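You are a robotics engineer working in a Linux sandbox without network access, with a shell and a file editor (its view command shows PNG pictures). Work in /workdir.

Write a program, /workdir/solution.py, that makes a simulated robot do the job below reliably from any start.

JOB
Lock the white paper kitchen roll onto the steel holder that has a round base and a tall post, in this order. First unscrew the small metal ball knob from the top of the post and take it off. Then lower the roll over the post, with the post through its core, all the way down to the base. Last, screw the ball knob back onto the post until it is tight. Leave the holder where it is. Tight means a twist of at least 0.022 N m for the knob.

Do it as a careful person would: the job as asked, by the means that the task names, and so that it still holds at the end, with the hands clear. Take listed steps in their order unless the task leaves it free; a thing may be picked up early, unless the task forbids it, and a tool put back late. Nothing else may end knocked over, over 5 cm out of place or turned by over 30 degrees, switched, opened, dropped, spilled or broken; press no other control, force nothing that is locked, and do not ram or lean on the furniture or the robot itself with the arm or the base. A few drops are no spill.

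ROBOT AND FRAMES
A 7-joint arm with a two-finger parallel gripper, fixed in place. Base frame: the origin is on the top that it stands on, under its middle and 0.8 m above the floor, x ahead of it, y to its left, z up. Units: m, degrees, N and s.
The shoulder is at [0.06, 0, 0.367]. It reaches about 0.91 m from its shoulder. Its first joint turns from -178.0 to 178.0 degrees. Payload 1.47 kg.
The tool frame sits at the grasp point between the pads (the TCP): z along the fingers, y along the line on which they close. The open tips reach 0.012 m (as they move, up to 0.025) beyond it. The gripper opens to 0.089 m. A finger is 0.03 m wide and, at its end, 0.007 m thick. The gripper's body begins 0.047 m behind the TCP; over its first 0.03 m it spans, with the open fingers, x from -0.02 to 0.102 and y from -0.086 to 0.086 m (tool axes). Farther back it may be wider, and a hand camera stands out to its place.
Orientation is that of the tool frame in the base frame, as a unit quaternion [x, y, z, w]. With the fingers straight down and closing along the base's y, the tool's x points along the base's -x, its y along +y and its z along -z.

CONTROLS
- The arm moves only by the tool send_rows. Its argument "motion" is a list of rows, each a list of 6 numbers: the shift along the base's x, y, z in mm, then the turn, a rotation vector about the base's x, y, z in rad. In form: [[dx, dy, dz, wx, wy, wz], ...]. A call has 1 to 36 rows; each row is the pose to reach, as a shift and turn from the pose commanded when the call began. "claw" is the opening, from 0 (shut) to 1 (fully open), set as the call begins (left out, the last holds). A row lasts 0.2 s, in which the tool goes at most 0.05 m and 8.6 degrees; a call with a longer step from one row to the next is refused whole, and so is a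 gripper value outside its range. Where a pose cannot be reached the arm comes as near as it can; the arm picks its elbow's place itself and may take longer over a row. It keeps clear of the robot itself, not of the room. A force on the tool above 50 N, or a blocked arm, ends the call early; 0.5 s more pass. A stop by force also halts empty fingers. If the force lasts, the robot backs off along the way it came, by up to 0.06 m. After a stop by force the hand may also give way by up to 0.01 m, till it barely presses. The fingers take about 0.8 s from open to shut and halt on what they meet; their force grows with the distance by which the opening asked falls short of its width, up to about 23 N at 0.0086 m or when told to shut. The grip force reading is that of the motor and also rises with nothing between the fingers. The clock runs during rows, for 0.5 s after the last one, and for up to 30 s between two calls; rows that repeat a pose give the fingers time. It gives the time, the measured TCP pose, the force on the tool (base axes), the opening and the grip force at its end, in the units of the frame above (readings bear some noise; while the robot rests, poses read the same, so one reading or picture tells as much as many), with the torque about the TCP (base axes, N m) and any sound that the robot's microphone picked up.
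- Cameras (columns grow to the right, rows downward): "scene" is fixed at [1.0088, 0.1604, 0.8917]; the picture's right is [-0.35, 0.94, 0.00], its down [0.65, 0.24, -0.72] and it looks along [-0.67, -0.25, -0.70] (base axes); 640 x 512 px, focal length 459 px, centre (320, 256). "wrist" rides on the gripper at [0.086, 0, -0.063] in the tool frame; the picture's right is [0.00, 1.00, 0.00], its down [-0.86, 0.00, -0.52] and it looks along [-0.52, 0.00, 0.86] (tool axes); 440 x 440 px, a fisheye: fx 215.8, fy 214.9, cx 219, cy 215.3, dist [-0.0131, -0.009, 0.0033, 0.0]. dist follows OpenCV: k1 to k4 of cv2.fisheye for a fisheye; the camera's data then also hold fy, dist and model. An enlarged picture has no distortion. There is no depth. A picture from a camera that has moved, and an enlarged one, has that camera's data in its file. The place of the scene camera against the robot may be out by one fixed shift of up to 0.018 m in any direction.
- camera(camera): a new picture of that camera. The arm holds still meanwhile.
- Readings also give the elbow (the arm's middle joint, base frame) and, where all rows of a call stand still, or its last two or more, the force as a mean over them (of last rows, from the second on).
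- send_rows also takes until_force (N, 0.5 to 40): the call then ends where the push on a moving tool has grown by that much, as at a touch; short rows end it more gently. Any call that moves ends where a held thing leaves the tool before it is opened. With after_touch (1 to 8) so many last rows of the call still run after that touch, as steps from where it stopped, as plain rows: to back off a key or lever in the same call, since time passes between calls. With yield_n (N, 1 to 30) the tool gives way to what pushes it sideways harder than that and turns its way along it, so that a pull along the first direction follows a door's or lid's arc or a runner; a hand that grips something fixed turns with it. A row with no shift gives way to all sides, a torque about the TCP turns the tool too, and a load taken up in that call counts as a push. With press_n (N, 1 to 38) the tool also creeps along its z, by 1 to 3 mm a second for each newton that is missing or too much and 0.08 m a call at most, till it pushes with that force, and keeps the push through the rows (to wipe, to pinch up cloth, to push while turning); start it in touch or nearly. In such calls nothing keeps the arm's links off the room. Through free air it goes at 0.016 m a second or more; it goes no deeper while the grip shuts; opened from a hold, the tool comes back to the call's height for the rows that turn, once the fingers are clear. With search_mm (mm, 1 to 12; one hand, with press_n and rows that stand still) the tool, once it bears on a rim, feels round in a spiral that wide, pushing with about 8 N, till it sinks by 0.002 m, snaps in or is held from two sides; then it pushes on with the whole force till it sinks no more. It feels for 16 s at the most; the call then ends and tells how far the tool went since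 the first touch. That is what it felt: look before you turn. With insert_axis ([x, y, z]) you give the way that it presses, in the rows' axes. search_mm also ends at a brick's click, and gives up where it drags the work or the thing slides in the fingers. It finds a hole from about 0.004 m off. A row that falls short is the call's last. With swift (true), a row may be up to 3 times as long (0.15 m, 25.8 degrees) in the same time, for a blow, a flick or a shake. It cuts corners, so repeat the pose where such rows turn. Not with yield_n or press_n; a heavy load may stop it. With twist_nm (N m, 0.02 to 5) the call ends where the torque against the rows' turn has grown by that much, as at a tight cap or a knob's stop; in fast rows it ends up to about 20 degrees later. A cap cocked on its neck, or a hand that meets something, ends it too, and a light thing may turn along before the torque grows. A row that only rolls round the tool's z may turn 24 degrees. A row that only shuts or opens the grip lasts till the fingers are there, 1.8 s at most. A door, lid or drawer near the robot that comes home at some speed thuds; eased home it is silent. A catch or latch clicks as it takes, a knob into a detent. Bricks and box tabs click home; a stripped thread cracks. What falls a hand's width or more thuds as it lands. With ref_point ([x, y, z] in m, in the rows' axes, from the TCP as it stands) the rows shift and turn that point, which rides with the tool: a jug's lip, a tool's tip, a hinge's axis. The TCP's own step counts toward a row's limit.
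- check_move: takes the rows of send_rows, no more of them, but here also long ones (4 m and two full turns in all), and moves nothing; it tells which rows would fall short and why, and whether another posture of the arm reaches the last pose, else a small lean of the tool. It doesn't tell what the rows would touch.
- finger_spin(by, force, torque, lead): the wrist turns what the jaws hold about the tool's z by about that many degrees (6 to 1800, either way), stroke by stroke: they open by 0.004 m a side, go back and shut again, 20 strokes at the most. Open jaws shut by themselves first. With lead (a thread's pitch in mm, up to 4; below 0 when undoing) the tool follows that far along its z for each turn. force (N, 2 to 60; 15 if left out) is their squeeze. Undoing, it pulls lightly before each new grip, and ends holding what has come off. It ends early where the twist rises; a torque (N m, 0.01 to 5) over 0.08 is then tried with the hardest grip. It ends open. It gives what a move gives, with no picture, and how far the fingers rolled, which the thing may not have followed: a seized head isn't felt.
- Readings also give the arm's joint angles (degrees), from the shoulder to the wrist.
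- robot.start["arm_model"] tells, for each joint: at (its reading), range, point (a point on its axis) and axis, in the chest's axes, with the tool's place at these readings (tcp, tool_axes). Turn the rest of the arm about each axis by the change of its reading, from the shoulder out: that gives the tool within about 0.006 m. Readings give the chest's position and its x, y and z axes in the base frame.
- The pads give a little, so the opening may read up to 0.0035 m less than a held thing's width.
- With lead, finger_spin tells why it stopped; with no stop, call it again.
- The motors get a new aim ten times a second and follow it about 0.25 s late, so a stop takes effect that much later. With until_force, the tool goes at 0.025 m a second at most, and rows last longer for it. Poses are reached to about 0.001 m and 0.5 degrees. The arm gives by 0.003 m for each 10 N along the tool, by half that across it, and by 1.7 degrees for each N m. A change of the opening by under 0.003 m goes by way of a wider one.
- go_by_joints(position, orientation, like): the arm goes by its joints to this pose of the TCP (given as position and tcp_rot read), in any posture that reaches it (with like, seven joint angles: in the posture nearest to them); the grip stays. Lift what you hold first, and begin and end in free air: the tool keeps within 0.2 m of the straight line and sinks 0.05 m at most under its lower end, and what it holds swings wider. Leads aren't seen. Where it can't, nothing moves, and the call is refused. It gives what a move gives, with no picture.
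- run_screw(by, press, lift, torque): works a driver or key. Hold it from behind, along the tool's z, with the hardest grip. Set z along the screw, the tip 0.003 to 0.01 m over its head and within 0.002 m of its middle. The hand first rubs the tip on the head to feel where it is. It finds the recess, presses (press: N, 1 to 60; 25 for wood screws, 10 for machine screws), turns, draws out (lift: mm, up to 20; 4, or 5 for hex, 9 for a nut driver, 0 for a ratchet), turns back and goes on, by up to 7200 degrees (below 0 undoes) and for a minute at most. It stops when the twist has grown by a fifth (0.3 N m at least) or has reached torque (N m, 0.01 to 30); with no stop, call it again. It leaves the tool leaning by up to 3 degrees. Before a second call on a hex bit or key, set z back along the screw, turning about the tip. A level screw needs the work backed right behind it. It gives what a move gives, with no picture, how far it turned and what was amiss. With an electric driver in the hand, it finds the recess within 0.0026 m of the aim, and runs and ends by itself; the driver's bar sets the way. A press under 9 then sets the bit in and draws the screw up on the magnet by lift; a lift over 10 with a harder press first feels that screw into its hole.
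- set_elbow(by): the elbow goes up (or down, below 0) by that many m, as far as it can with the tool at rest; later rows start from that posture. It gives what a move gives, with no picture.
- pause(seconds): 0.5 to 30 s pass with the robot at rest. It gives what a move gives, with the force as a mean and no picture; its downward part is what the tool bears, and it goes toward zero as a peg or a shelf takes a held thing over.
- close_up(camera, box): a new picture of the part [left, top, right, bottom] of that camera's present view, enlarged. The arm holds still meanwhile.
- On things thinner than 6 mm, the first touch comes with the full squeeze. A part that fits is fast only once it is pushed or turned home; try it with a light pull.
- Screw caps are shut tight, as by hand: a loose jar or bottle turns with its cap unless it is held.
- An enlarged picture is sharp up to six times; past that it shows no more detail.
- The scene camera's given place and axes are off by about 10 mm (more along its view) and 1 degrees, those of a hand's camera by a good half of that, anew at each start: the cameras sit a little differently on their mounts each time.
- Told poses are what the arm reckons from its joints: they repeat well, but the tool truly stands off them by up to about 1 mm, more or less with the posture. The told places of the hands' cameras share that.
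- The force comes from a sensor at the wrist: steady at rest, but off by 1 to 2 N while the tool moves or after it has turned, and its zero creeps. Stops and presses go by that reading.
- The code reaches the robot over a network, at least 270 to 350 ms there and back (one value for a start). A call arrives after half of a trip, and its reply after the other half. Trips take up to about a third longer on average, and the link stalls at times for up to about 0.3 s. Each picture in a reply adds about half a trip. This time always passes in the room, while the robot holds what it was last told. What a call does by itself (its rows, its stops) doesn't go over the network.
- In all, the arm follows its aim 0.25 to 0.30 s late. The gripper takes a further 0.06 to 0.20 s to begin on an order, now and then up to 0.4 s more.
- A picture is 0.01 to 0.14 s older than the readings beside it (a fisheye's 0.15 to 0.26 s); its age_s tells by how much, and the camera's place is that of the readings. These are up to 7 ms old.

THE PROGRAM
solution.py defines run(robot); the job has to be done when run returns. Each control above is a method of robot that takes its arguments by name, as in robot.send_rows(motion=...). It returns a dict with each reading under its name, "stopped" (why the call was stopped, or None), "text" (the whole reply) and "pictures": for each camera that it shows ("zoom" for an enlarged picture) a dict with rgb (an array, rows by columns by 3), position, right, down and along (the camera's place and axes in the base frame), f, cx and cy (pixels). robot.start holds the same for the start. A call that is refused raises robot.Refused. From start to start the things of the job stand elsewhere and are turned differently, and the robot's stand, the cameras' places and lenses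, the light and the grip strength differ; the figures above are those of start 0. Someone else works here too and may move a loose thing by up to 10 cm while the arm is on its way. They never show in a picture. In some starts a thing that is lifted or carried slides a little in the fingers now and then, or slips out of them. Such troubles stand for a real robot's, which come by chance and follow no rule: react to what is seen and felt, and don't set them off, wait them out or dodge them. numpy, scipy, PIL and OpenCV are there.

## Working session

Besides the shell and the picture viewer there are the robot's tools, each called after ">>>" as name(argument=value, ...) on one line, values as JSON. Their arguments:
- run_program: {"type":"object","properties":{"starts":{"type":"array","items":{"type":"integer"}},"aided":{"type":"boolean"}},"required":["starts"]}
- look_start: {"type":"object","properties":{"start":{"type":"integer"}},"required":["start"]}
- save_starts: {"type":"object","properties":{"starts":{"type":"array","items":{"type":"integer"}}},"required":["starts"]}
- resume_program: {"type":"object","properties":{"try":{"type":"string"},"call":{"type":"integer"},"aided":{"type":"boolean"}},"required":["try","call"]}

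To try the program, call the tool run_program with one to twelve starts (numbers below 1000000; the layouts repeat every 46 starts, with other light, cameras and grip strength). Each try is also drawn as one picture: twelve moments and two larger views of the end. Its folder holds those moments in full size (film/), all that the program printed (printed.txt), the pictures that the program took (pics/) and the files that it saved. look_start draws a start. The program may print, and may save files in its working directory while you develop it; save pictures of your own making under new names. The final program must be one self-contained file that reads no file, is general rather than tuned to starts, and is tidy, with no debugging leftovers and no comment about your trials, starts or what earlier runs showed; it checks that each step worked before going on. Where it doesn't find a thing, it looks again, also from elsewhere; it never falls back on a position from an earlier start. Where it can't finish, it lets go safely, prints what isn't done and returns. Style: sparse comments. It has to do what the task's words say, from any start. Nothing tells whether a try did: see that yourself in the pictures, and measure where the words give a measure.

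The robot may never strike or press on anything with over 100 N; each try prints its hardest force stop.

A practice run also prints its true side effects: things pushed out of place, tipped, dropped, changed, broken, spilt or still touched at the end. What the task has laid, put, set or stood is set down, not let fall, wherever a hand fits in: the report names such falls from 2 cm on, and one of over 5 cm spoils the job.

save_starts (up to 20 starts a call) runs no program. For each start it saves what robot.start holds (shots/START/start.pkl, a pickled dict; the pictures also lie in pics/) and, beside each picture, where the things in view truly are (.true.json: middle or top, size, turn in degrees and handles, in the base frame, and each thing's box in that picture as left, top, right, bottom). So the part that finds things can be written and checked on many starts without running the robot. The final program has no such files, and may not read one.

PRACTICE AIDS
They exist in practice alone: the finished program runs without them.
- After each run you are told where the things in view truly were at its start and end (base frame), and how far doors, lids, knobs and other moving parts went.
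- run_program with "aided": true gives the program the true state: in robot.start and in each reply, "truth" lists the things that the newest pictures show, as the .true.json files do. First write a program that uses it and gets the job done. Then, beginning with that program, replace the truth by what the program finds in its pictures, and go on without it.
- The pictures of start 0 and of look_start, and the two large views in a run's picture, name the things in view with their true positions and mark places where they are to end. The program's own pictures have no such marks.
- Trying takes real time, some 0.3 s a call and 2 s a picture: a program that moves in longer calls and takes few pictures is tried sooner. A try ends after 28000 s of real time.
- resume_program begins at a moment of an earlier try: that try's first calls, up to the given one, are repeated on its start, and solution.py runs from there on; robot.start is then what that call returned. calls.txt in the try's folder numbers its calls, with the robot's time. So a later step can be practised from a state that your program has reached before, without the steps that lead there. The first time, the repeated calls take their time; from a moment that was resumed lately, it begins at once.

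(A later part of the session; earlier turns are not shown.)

View /workdir/pics/m0.png

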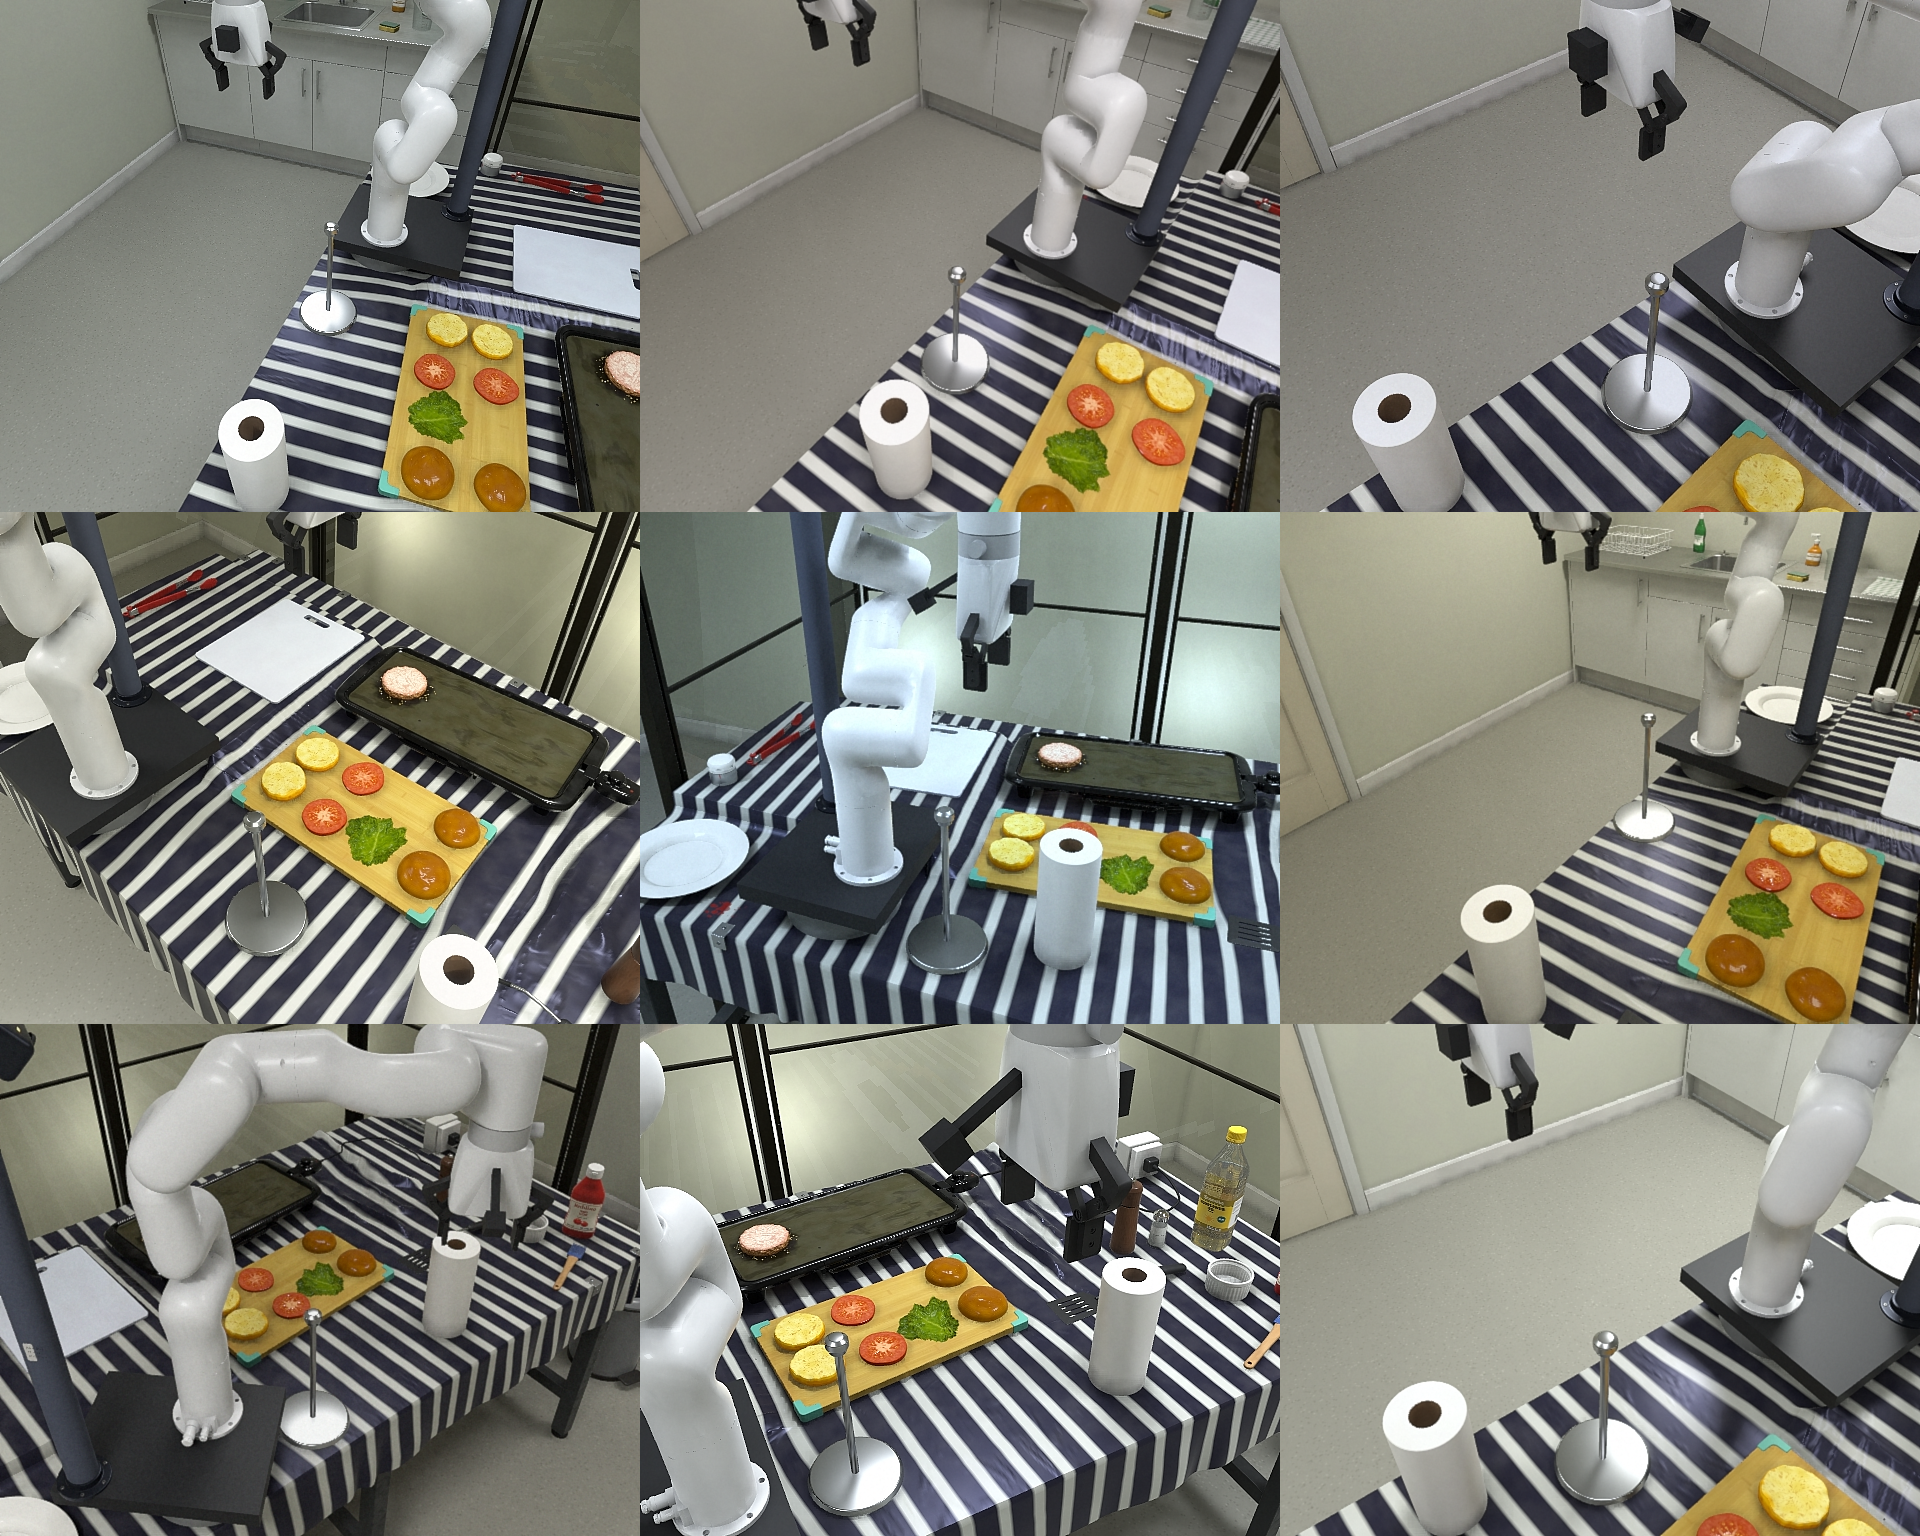

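View /workdir/pics/m1.png

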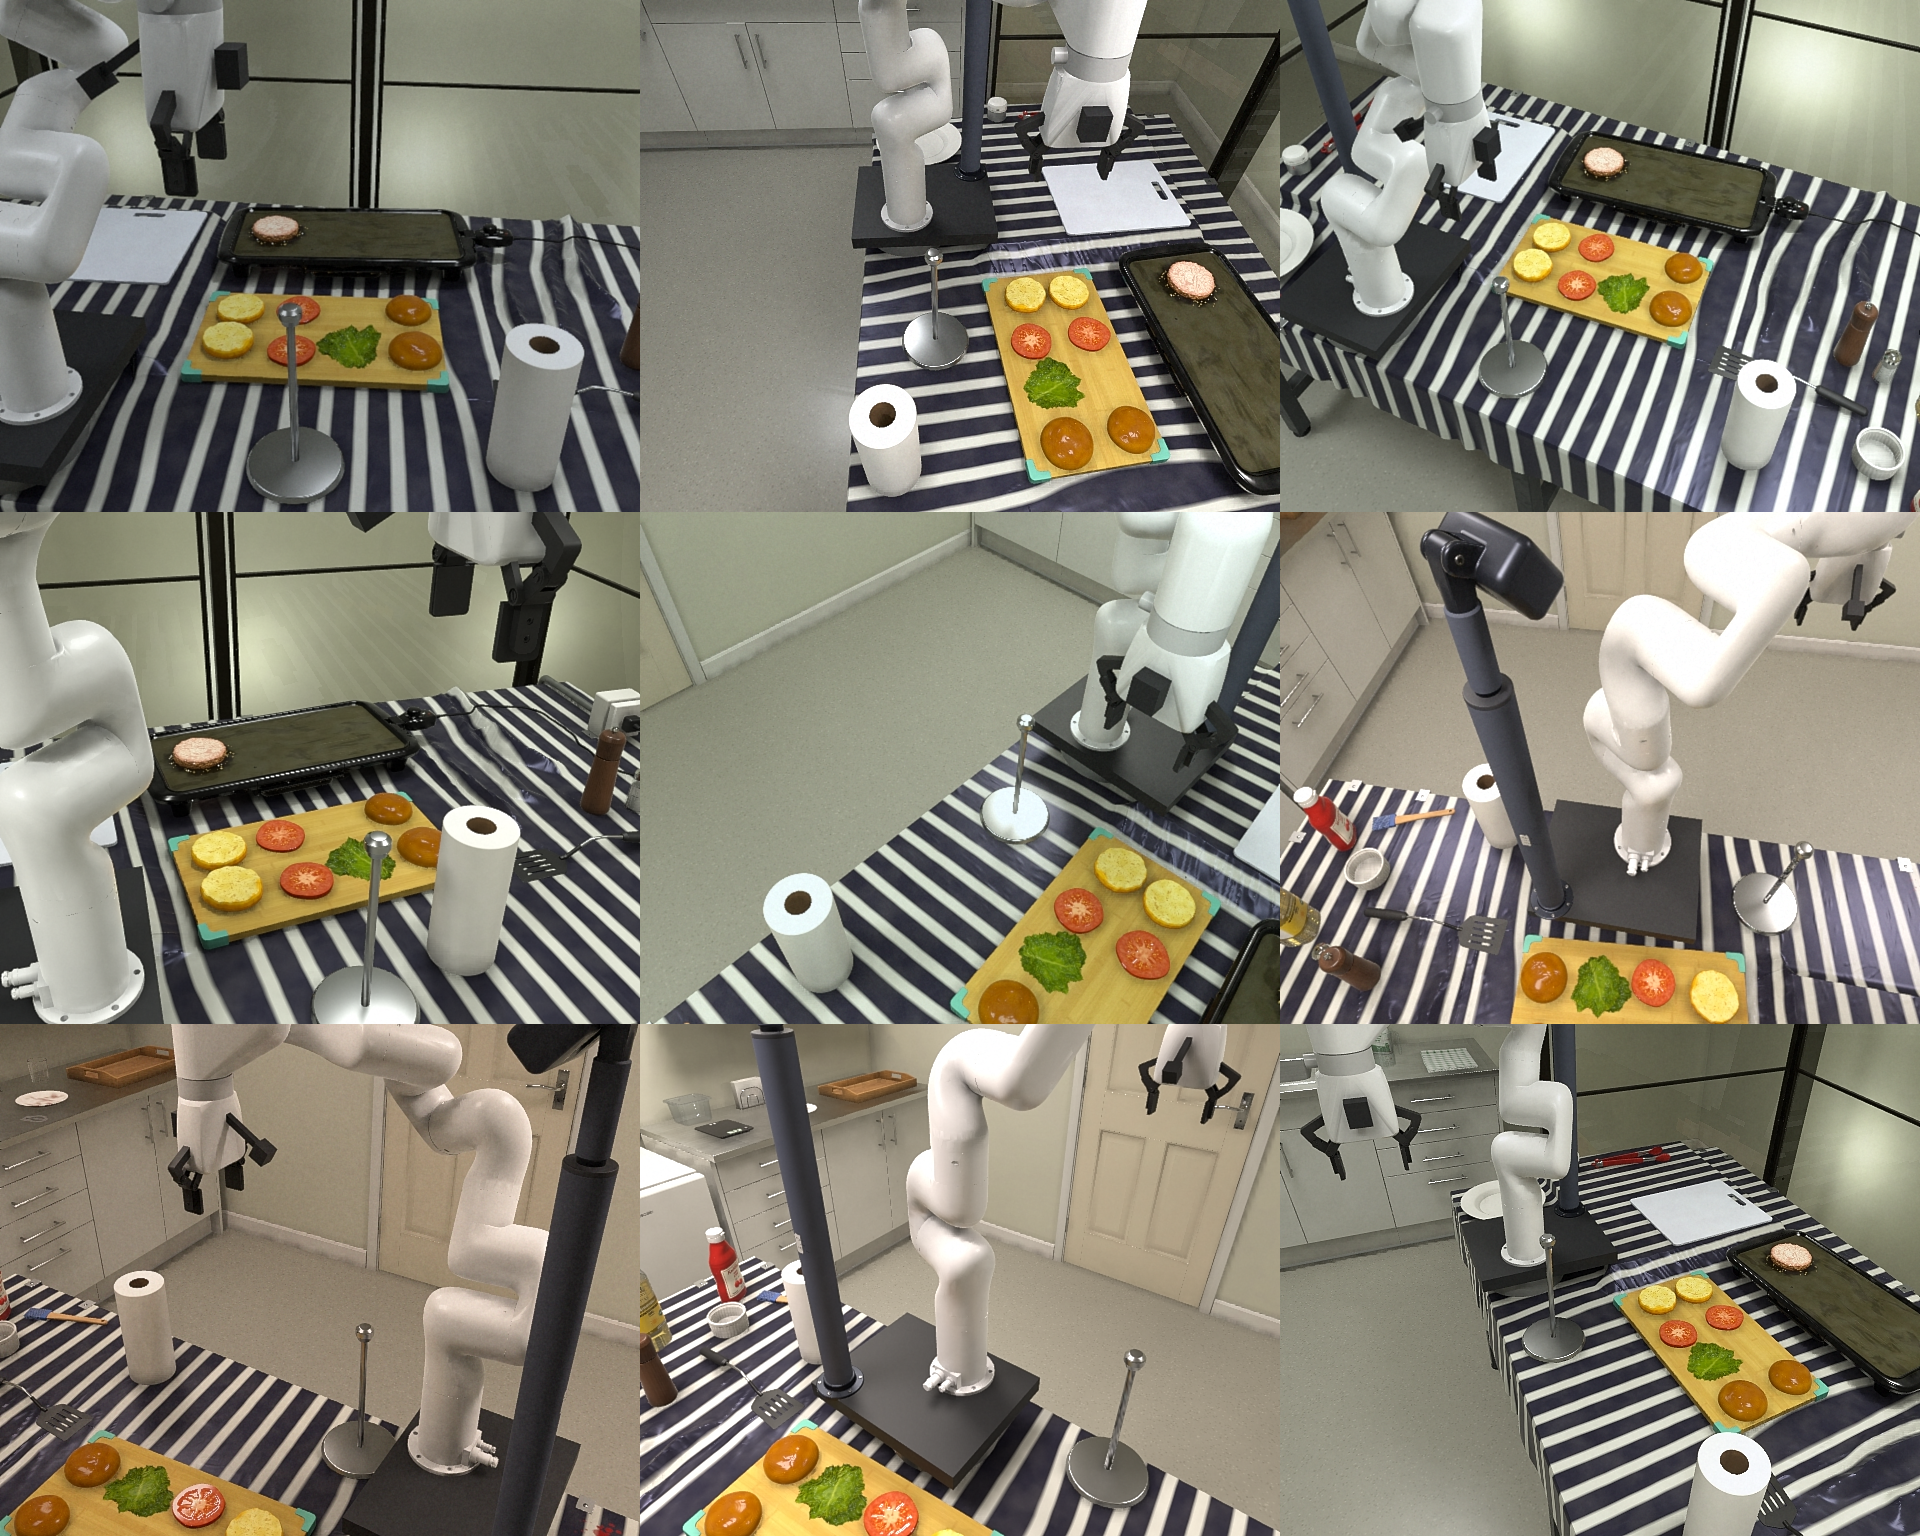

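View /workdir/pics/m2.png

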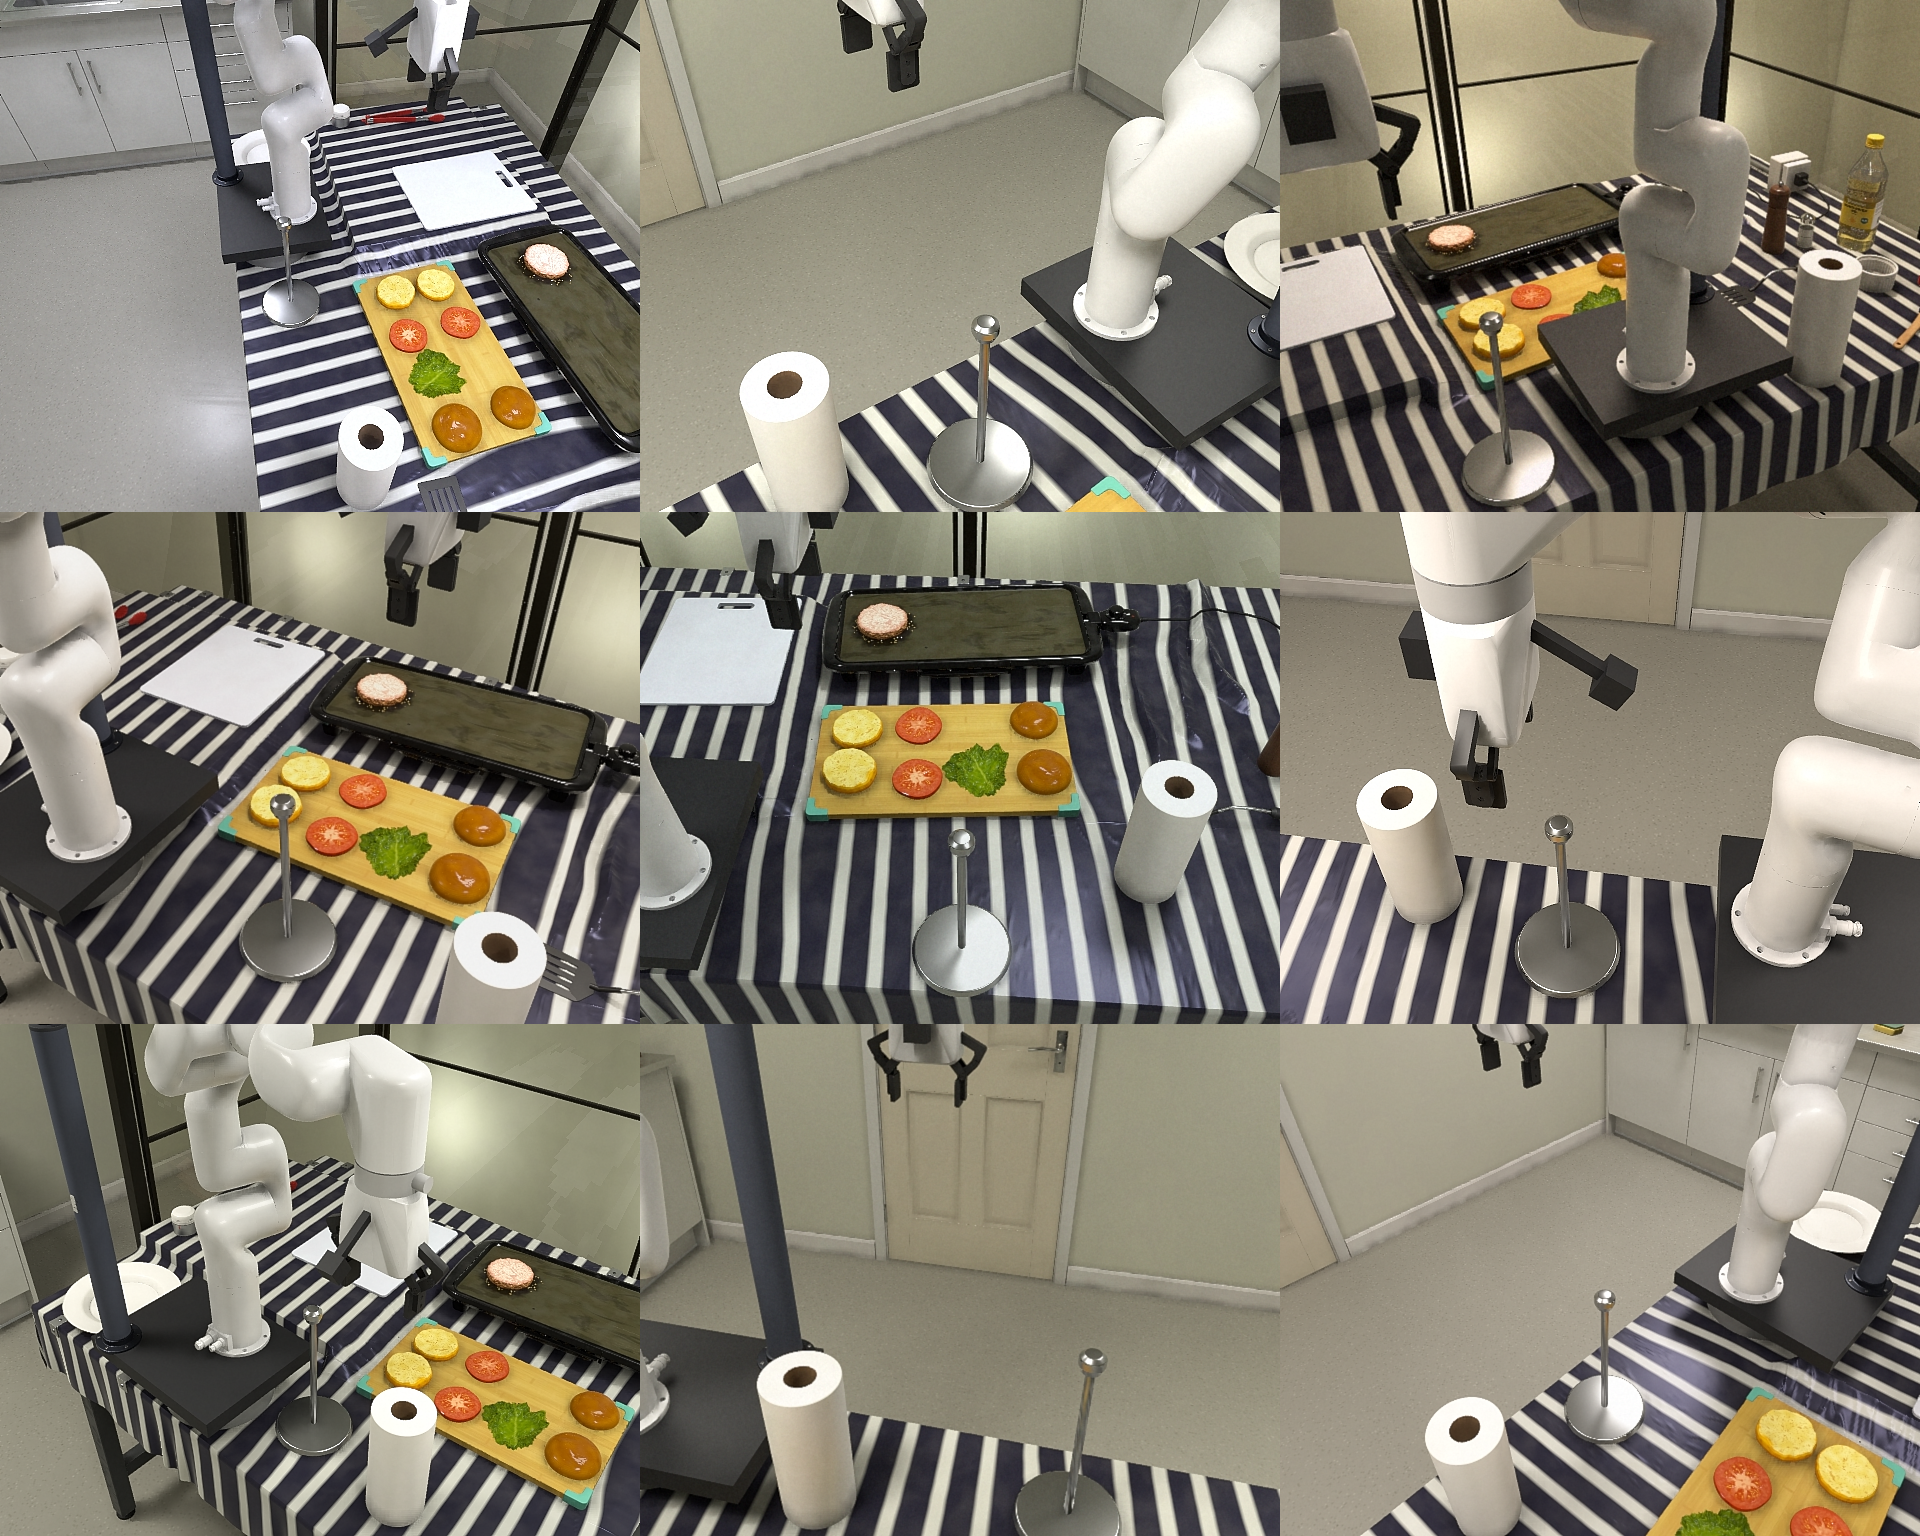

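View /workdir/pics/m3.png

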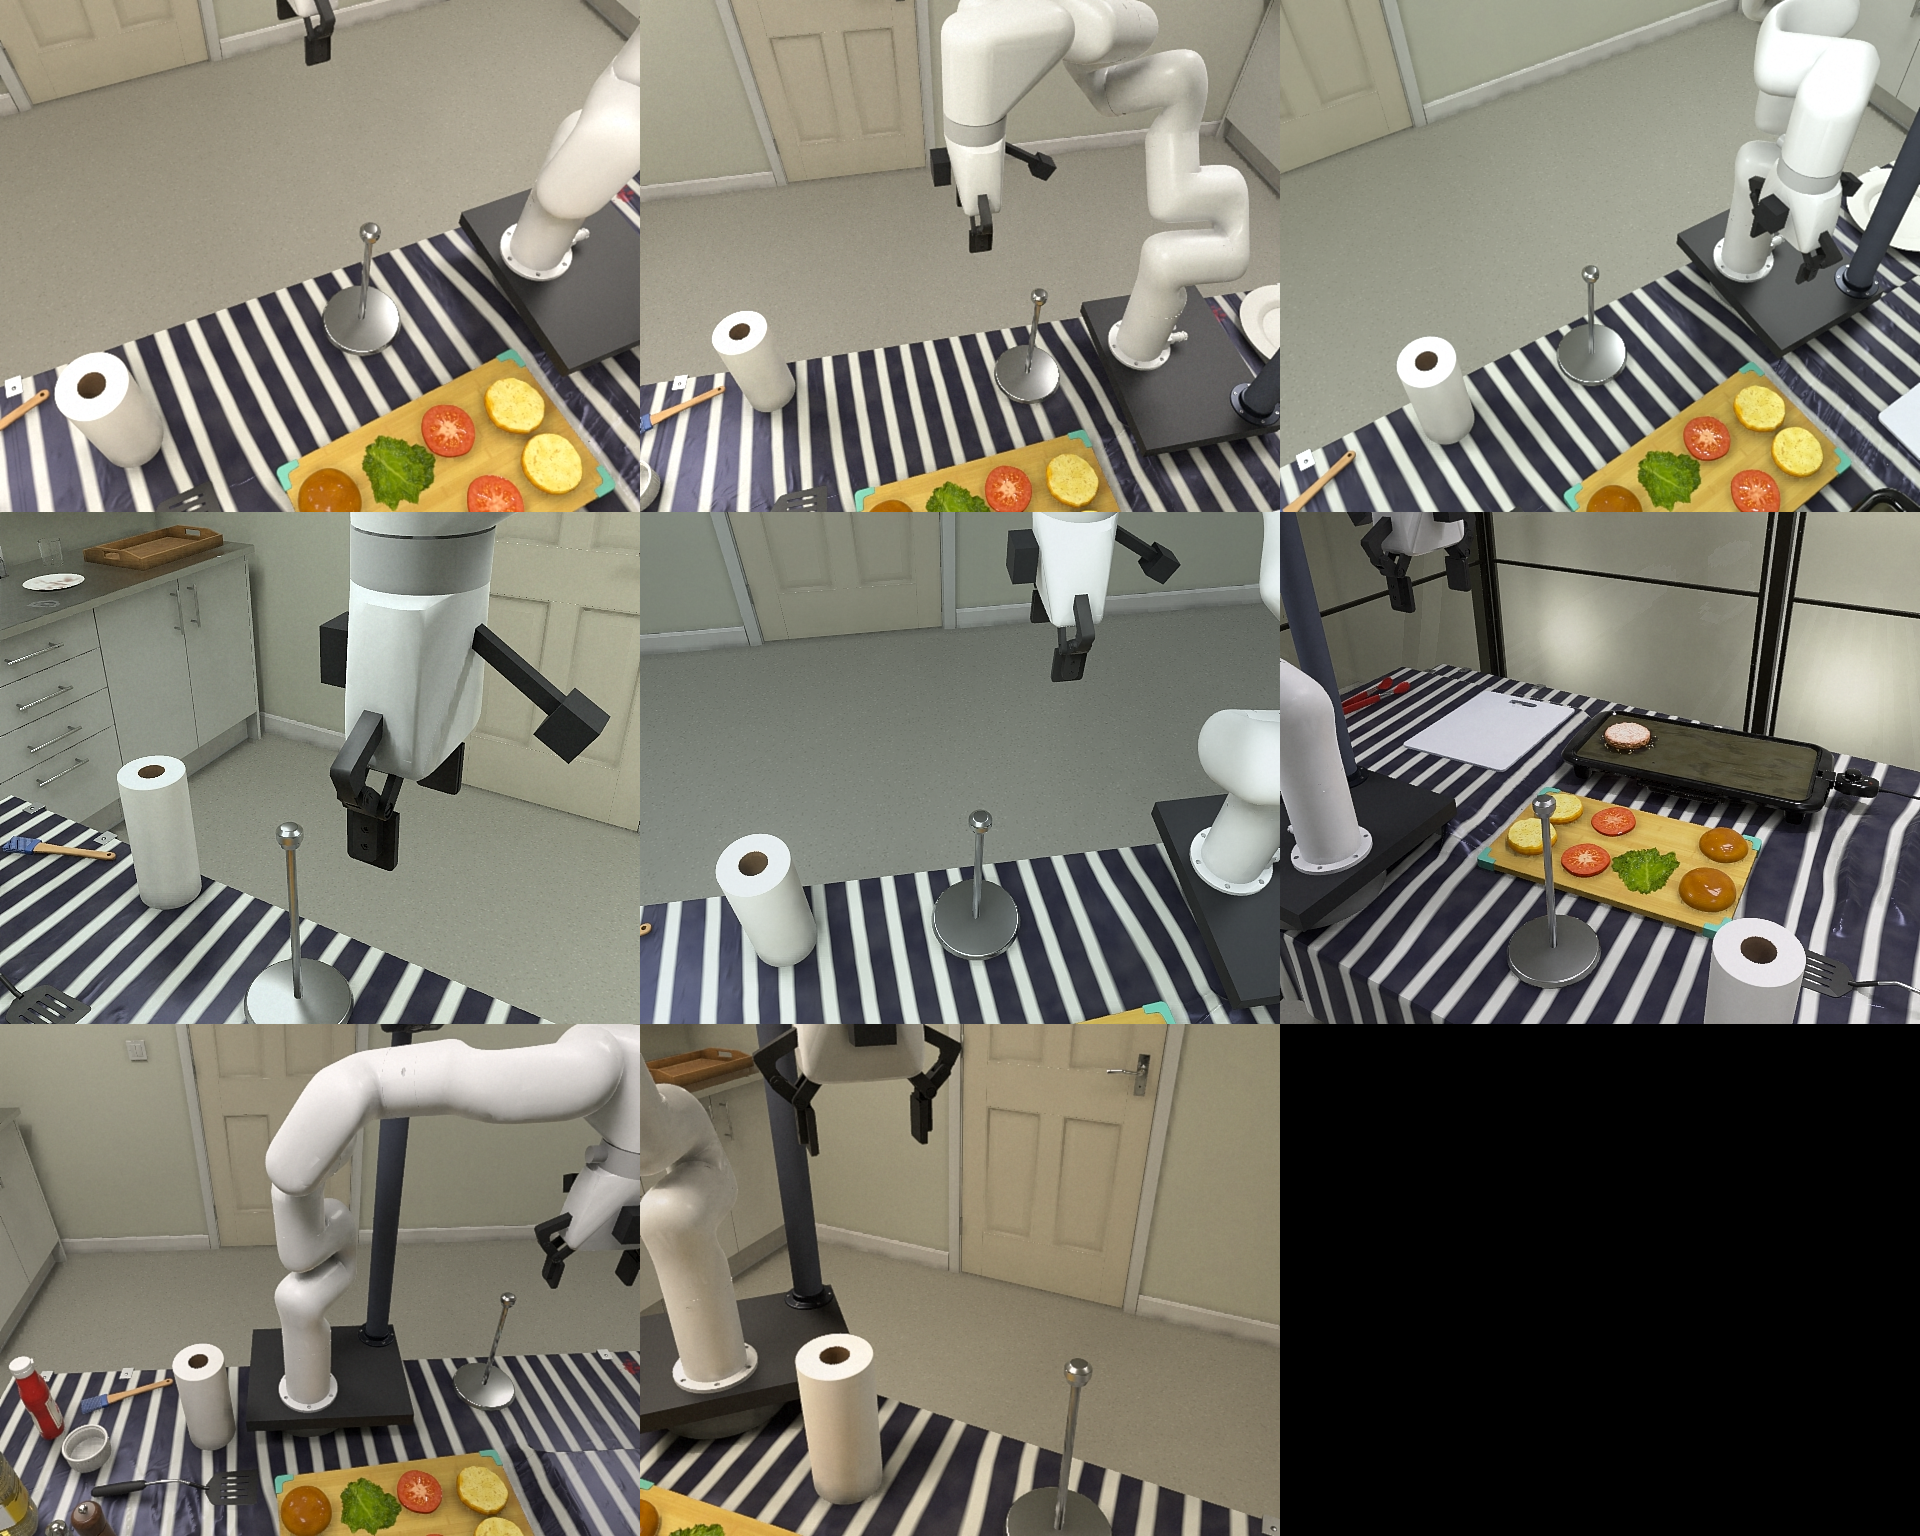

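```bash
cd /workdir; cat > solution.py <<'E'
import numpy as np, cv2, pickle, os, time
from scipy.spatial.transform import Rotation as Rot

def down(yaw):
    return Rot.from_euler('z', yaw, degrees=True) * Rot.from_quat([0,1,0,0])

class A:
    def __init__(s, robot):
        s.r=robot; s.p=np.array(robot.start['position']); s.R=Rot.from_quat(robot.start['tcp_rot'])
    def go(s,p,R=None,step=0.04,**k):
        R=s.R if R is None else R
        d=np.array(p)-s.p; w=(R*s.R.inv()).as_rotvec()
        n=int(max(1,np.ceil(np.linalg.norm(d)/step),np.ceil(np.degrees(np.linalg.norm(w))/8)))
        rows=[list(d*1000*(i+1)/n)+list(w*(i+1)/n) for i in range(n)]
        o=s.r.send_rows(motion=rows+[rows[-1]],**k)
        s.p=np.array(p,float); s.R=R
        print(o['text']); print(list(o.keys()), list(o.get('pictures',{})))
        return o

def proj(c,P):
    d=np.array(P)-c['position']; x,y,z=d@c['right'],d@c['down'],d@c['along']
    if 'dist' in c and c.get('model')=='fisheye':
        r=np.hypot(x,y); t=np.arctan2(r,z); k=c['dist']; td=t*(1+k[0]*t**2+k[1]*t**4+k[2]*t**6)
        return np.array([c['cx']+c['f']*td*x/r,c['cy']+c['fy']*td*y/r])
    return np.array([c['cx']+c['f']*x/z,c['cy']+c['f']*y/z])

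def run(robot):
    print(os.getcwd(), os.listdir('.'), dir(robot))
    print(robot.start['truth'])
    T={t['name']:t for t in robot.start['truth']}
    a=A(robot)
    K=np.array(T['knob']['centre']); Rr=np.array(T['kitchen roll']['centre'])
    def zoom(cam,c,P,h):
        u=proj(c,P)
        o=robot.close_up(camera=cam,box=[int(u[0]-h),int(u[1]-h),int(u[0]+h),int(u[1]+h)])
        z=o['pictures']['zoom']; print({k:(v if k!='rgb' else v.shape) for k,v in z.items()}, o['text'])
    sc=robot.start['pictures']['scene']
    zoom('scene',sc,K,40)
    zoom('scene',sc,Rr+[0,0,0.112],50)
    a.go(K+[0,0,0.15],down(0))
    a.go(K+[0,0,0.04],down(0))
    c=robot.camera(camera='wrist')['pictures']['wrist']
    zoom('wrist',c,K,40)
    a.go(K+[0,0,0.0],down(0))
    c=robot.camera(camera='wrist')['pictures']['wrist']
    zoom('wrist',c,K,40)
    zoom('scene',sc,K,60)
    o=robot.finger_spin(by=-1800,lead=-1.0)
    print(o['text'],o.get('truth'))
    zoom('scene',sc,K,60)
    zoom('wrist',c,K,40)
E
```

```text
(no output)
```

>>> run_program(starts=[8], aided=true)

```text
start 8: the program ran to its end; ended at 77 s after 13 calls; force stops 0; side effects: none; picture: runs/003_start8/film.png
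truly, at the start (base frame, m): kitchen roll stand middle [0.445, 0.049, 0.138], turned 171.0 degrees; kitchen roll middle [0.661, -0.024, 0.113], turned 60.0 degrees; knob middle [0.445, 0.049, 0.275], turned 171.0 degrees
truly, at the end (base frame, m): kitchen roll stand middle [0.445, 0.049, 0.138], turned 171.0 degrees; kitchen roll middle [0.661, -0.024, 0.113], turned 60.0 degrees; knob middle [0.445, 0.049, 0.279], turned 121.0 degrees; tomato slice middle [0.394, 0.26, 0.022]; lettuce leaf middle [0.5, 0.288, 0.025], its own corners [[0.467, 0.245, 0.024], [0.52, 0.24, 0.022], [0.546, 0.325, 0.037], [0.461, 0.318, 0.03]], 100% lying open; lettuce leaf middle [0.496, 0.287, 0.021], its own corners [[0.445, 0.262, 0.019], [0.529, 0.236, 0.021], [0.524, 0.328, 0.027], [0.449, 0.326, 0.023]], 100% lying open; bun bottom middle [0.268, 0.268, 0.028]; bun top middle [0.613, 0.291, 0.031]; bamboo board middle [0.43, 0.326, 0.01], turned 5.0 degrees; tomato slice middle [0.38, 0.395, 0.022]; bun bottom middle [0.267, 0.371, 0.028]
e': 'kitchen roll', 'centre': [0.661, -0.024, 0.113], 'size': [0.099, 0.099, 0.225], 'yaw': 60.0, 'tilt': 0, 'foot_top_z': [0.0, 0.225]}, {'name': 'knob', 'centre': [0.445, 0.049, 0.279], 'size': [0.031, 0.033, 0.025], 'yaw': 121.0, 'tilt': 0, 'foot_top_z': [0.266, 0.291]}, {'name': 'tomato slice', 'centre': [0.394, 0.26, 0.022], 'corners': [[0.381, 0.306, 0.023], [0.347, 0.253, 0.023], [0.407, 0.22, 0.021], [0.431, 0.28, 0.021]], 'top_z': 0.027}, {'name': 'lettuce leaf', 'centre': [0.5, 0.288, 0.025], 'corners': [[0.489, 0.345, 0.03], [0.462, 0.255, 0.026], [0.501, 0.226, 0.024], [0.55, 0.32, 0.034]], 'top_z': 0.037, 'own_corners': [[0.467, 0.245, 0.024], [0.52, 0.24, 0.022], [0.546, 0.325, 0.037], [0.461, 0.318, 0.03]], 'lies_open':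 1.0}, {'name': 'lettuce leaf', 'centre': [0.496, 0.287, 0.021], 'corners': [[0.455, 0.329, 0.021], [0.43, 0.287, 0.022], [0.524, 0.233, 0.019], [0.546, 0.297, 0.027]], 'top_z': 0.027, 'own_corners': [[0.445, 0.262, 0.019], [0.529, 0.236, 0.021], [0.524, 0.328, 0.027], [0.449, 0.326, 0.023]], 'lies_open': 1.0}, {'name': 'bun bottom', 'centre': [0.268, 0.268, 0.028], 'corners': [[0.269, 0.316, 0.031], [0.22, 0.276, 0.025], [0.275, 0.22, 0.024], [0.317, 0.268, 0.03]], 'top_z': 0.041}, {'name': 'bun top', 'centre': [0.613, 0.291, 0.031], 'corners': [[0.605, 0.338, 0.026], [0.564, 0.297, 0.026], [0.605, 0.242, 0.026], [0.66, 0.283, 0.026]], 'top_z': 0.051}, {'name': 'bamboo board', 'centre': [0.43, 0.326, 0.01], 'size': [0.468, 0.268, 0.02], 'yaw': 5.0, 'tilt': 0, 'foot_top_z': [0.0, 0.02]}, {'name': 'tomato slice', 'centre': [0.38, 0.395, 0.022], 'corners': [[0.37, 0.439, 0.022], [0.335, 0.385, 0.02], [0.387, 0.346, 0.022], [0.421, 0.401, 0.02]], 'top_z': 0.026}, {'name': 'bun bottom', 'centre': [0.267, 0.371, 0.028], 'corners': [[0.274, 0.418, 0.024], [0.221, 0.384, 0.028], [0.253, 0.327, 0.029], [0.312, 0.365, 0.023]], 'top_z': 0.038}]
{'position': array([0.758 , 0.4362, 0.8778]), 'right': array([-0.8014,  0.5981,  0.    ]), 'down': array([ 0.4194,  0.562 , -0.7129]), 'along': array([-0.4264, -0.5713, -0.7012]), 'f': 2737.9, 'cx': 256.0, 'cy': -25.6, 'age_s': 0.095, 'rgb': (512, 640, 3)} 4.27 times; it has an f, cx and cy of its own
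{'position': array([0.3896, 0.1147, 0.3415]), 'right': array([0.7649, 0.6441, 0.0038]), 'down': array([ 0.548 , -0.6538,  0.5218]), 'along': array([ 0.3385, -0.397 , -0.8531]), 'f': 966.2, 'cx': 225.2, 'cy': -194.9, 'age_s': 0.213, 'rgb': (440, 440, 3)} 4.48 times; it has an f, cx and cy of its own
```

```bash
cd /workdir; ls -R runs/003_start8 | head -60; cat runs/003_start8/calls.txt; cut -c1-420 runs/003_start8/printed.txt
```

```text
runs/003_start8:
calls.txt
film
film.png
pics
printed.txt
solution.py

runs/003_start8/film:
00_0s.png
01_0s.png
02_5s.png
03_5s.png
04_5s.png
05_5s.png
06_76s.png
07_76s.png
08_76s.png
09_76s.png
10_77s.png
11_77s.png

runs/003_start8/pics:
000_scene.json
000_scene.png
000_wrist.json
000_wrist.png
001_zoom.json
001_zoom.png
002_zoom.json
002_zoom.png
005_wrist.json
005_wrist.png
007_zoom.json
007_zoom.png
009_wrist.json
009_wrist.png
010_zoom.json
010_zoom.png
011_zoom.json
011_zoom.png
014_zoom.json
014_zoom.png
015_zoom.json
015_zoom.png
1 0.2 s close_up
2 0.6 s close_up
3 3.1 s send_rows
4 4.8 s send_rows
5 5.1 s camera
6 5.5 s close_up
7 7.0 s send_rows
8 7.3 s camera
9 7.8 s close_up
10 8.3 s close_up
11 76.3 s finger_spin
12 76.6 s close_up
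13 77.1 s close_up
/workdir/runs/003_start8 ['.link', 'solution.py', 'printed.txt', 'pics'] ['Refused', '__class__', '__delattr__', '__dict__', '__dir__', '__doc__', '__eq__', '__firstlineno__', '__format__', '__ge__', '__getattr__', '__getattribute__', '__getstate__', '__gt__', '__hash__', '__init__', '__init_subclass__', '__le__', '__lt__', '__module__', '__ne__', '__new__', '__reduce__', '__reduce_ex__', '__repr__', '__setattr__', '
[{'name': 'kitchen roll stand', 'centre': [0.445, 0.049, 0.138], 'size': [0.148, 0.148, 0.275], 'yaw': 171.0, 'tilt': 0, 'foot_top_z': [0.0, 0.275]}, {'name': 'kitchen roll', 'centre': [0.661, -0.024, 0.113], 'size': [0.099, 0.099, 0.225], 'yaw': 60.0, 'tilt': 0, 'foot_top_z': [0.0, 0.225]}, {'name': 'knob', 'centre': [0.445, 0.049, 0.275], 'size': [0.031, 0.033, 0.025], 'yaw': 171.0, 'tilt': 0, 'foot_top_z': [0.263,
{'position': array([0.758 , 0.4362, 0.8778]), 'right': array([-0.8014,  0.5981,  0.    ]), 'down': array([ 0.4194,  0.562 , -0.7129]), 'along': array([-0.4264, -0.5713, -0.7012]), 'f': 4106.8, 'cx': 224.0, 'cy': -166.4, 'age_s': 0.05, 'rgb': (512, 640, 3)} 6.40 times; it has an f, cx and cy of its own
{'position': array([0.758 , 0.4362, 0.8778]), 'right': array([-0.8014,  0.5981,  0.    ]), 'down': array([ 0.4194,  0.562 , -0.7129]), 'along': array([-0.4264, -0.5713, -0.7012]), 'f': 3285.5, 'cx': 1175.0, 'cy': -455.7, 'age_s': 0.055, 'rgb': (512, 640, 3)} 5.12 times; it has an f, cx and cy of its own
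t: 3.1
position: [0.4444, 0.0491, 0.4249]
tcp_rot: [0.001, 1.0, -0.001, 0.0]
contact_force: [0.0, 0.3, -0.4]
ft_torque: [-0.05, -0.01, 0.0]
opening: 0.0888
gripper_force: 0.1
joint angles: [-43.4, -25.0, 40.9, 118.4, 16.2, 81.4, 172.3]
elbow: [0.02, 0.0859, 0.649]
joints allow a turn about the tool's z of: [50.0, -360.0]
chest position: [0.0001, -0.0, 0.3669]
chest axes: [[1.0, 0.0001, 0.0], [-0.0001, 1.0, 0.0], [0.0, 0.0, 1.0]]
['stopped', 'text', 't', 'position', 'tcp_rot', 'contact_force', 'ft_torque', 'opening', 'gripper_force', 'joint angles', 'elbow', "joints allow a turn about the tool's z of", 'chest position', 'chest axes', 'truth', 'pictures'] []
t: 4.8
position: [0.4453, 0.049, 0.3152]
tcp_rot: [0.001, 1.0, 0.0, 0.0]
contact_force: [0.0, 0.0, 0.0]
ft_torque: [0.0, 0.0, 0.0]
opening: 0.0888
gripper_force: 0.0
joint angles: [-44.3, -22.3, 47.1, 133.7, 18.1, 63.0, 172.2]
elbow: [0.031, 0.0821, 0.6519]
joints allow a turn about the tool's z of: [40.0, -360.0]
chest position: [0.0001, -0.0, 0.3669]
chest axes: [[1.0, 0.0, 0.0], [0.0, 1.0, 0.0], [0.0, 0.0, 1.0]]
['stopped', 'text', 't', 'position', 'tcp_rot', 'contact_force', 'ft_torque', 'opening', 'gripper_force', 'joint angles', 'elbow', "joints allow a turn about the tool's z of", 'chest position', 'chest axes', 'truth', 'pictures'] []
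{'position': array([0.359 , 0.0492, 0.3791]), 'right': array([-0.e+00,  1.e+00, -9.e-04]), 'down': array([8.553e-01, 5.000e-04, 5.181e-01]), 'along': array([ 5.181e-01, -7.000e-04, -8.553e-01]), 'f': 1126.2, 'cx': 225.4, 'cy': 49.1, 'age_s': 0.215, 'rgb': (440, 440, 3)} 5.22 times; it has an f, cx and cy of its own
t: 7.0
position: [0.4454, 0.0493, 0.2751]
tcp_rot: [0.001, 1.0, 0.0, 0.0]
contact_force: [0.0, 0.3, 0.0]
ft_torque: [-0.05, 0.0, 0.0]
opening: 0.0888
gripper_force: 0.0
joint angles: [-45.1, -18.5, 50.1, 138.0, 17.2, 55.4, 173.6]
elbow: [0.0452, 0.0721, 0.656]
joints allow a turn about the tool's z of: [30.0, -360.0]
chest position: [0.0001, -0.0, 0.3669]
chest axes: [[1.0, 0.0, 0.0], [0.0, 1.0, 0.0], [0.0, 0.0, 1.0]]
['stopped', 'text', 't', 'position', 'tcp_rot', 'contact_force', 'ft_torque', 'opening', 'gripper_force', 'joint angles', 'elbow', "joints allow a turn about the tool's z of", 'chest position', 'chest axes', 'truth', 'pictures'] []
{'position': array([0.359 , 0.0493, 0.3387]), 'right': array([ 1.e-04,  1.e+00, -5.e-04]), 'down': array([8.553e-01, 2.000e-04, 5.182e-01]), 'along': array([ 5.183e-01, -4.000e-04, -8.552e-01]), 'f': 966.2, 'cx': 225.2, 'cy': -194.9, 'age_s': 0.217, 'rgb': (440, 440, 3)} 4.48 times; it has an f, cx and cy of its own
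{'position': array([0.758 , 0.4362, 0.8778]), 'right': array([-0.8014,  0.5981,  0.    ]), 'down': array([ 0.4194,  0.562 , -0.7129]), 'along': array([-0.4264, -0.5713, -0.7012]), 'f': 2737.9, 'cx': 256.0, 'cy': -25.6, 'age_s': 0.102, 'rgb': (512, 640, 3)} 4.27 times; it has an f, cx and cy of its own
t: 76.3
position: [0.4454, 0.0489, 0.2786]
tcp_rot: [0.422, 0.906, 0.001, 0.003]
contact_force: [0.3, 0.3, -0.3]
mean force: [0.36, 0.31, -0.34]
ft_torque: [-0.07, 0.04, 0.01]
opening: 0.0476
gripper_force: 0.1
joint angles: [10.8, -12.3, -3.4, 138.5, -1.1, 53.5, -121.9]
elbow: [0.049, -0.0051, 0.664]
chest position: [0.0001, -0.0, 0.3669]
chest axes: [[1.0, 0.0, 0.0], [0.0, 1.0, 0.0], [0.0, 0.0, 1.0]]
fingers rolled: -1030.0
strokes: 6 [{'name': 'kitchen roll stand', 'centre': [0.445, 0.049, 0.138], 'size': [0.148, 0.148, 0.275], 'yaw': 171.0, 'tilt': 0, 'foot_top_z': [0.0, 0.275]}, {'name': 'kitchen roll', 'centre': [0.661, -0.024, 0.113], 'size': [0.099, 0.099, 0.225], 'yaw': 60.0, 'tilt': 0, 'foot_top_z': [0.0, 0.225]}, {'name': 'knob', 'centre': [0.445, 0.049, 0.279], 'size': [0.031, 0.033, 0.025], 'yaw': 121.0, 'tilt': 0, 'foot_top_
{'position': array([0.758 , 0.4362, 0.8778]), 'right': array([-0.8014,  0.5981,  0.    ]), 'down': array([ 0.4194,  0.562 , -0.7129]), 'along': array([-0.4264, -0.5713, -0.7012]), 'f': 2737.9, 'cx': 256.0, 'cy': -25.6, 'age_s': 0.095, 'rgb': (512, 640, 3)} 4.27 times; it has an f, cx and cy of its own
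{'position': array([0.3896, 0.1147, 0.3415]), 'right': array([0.7649, 0.6441, 0.0038]), 'down': array([ 0.548 , -0.6538,  0.5218]), 'along': array([ 0.3385, -0.397 , -0.8531]), 'f': 966.2, 'cx': 225.2, 'cy': -194.9, 'age_s': 0.213, 'rgb': (440, 440, 3)} 4.48 times; it has an f, cx and cy of its own
```

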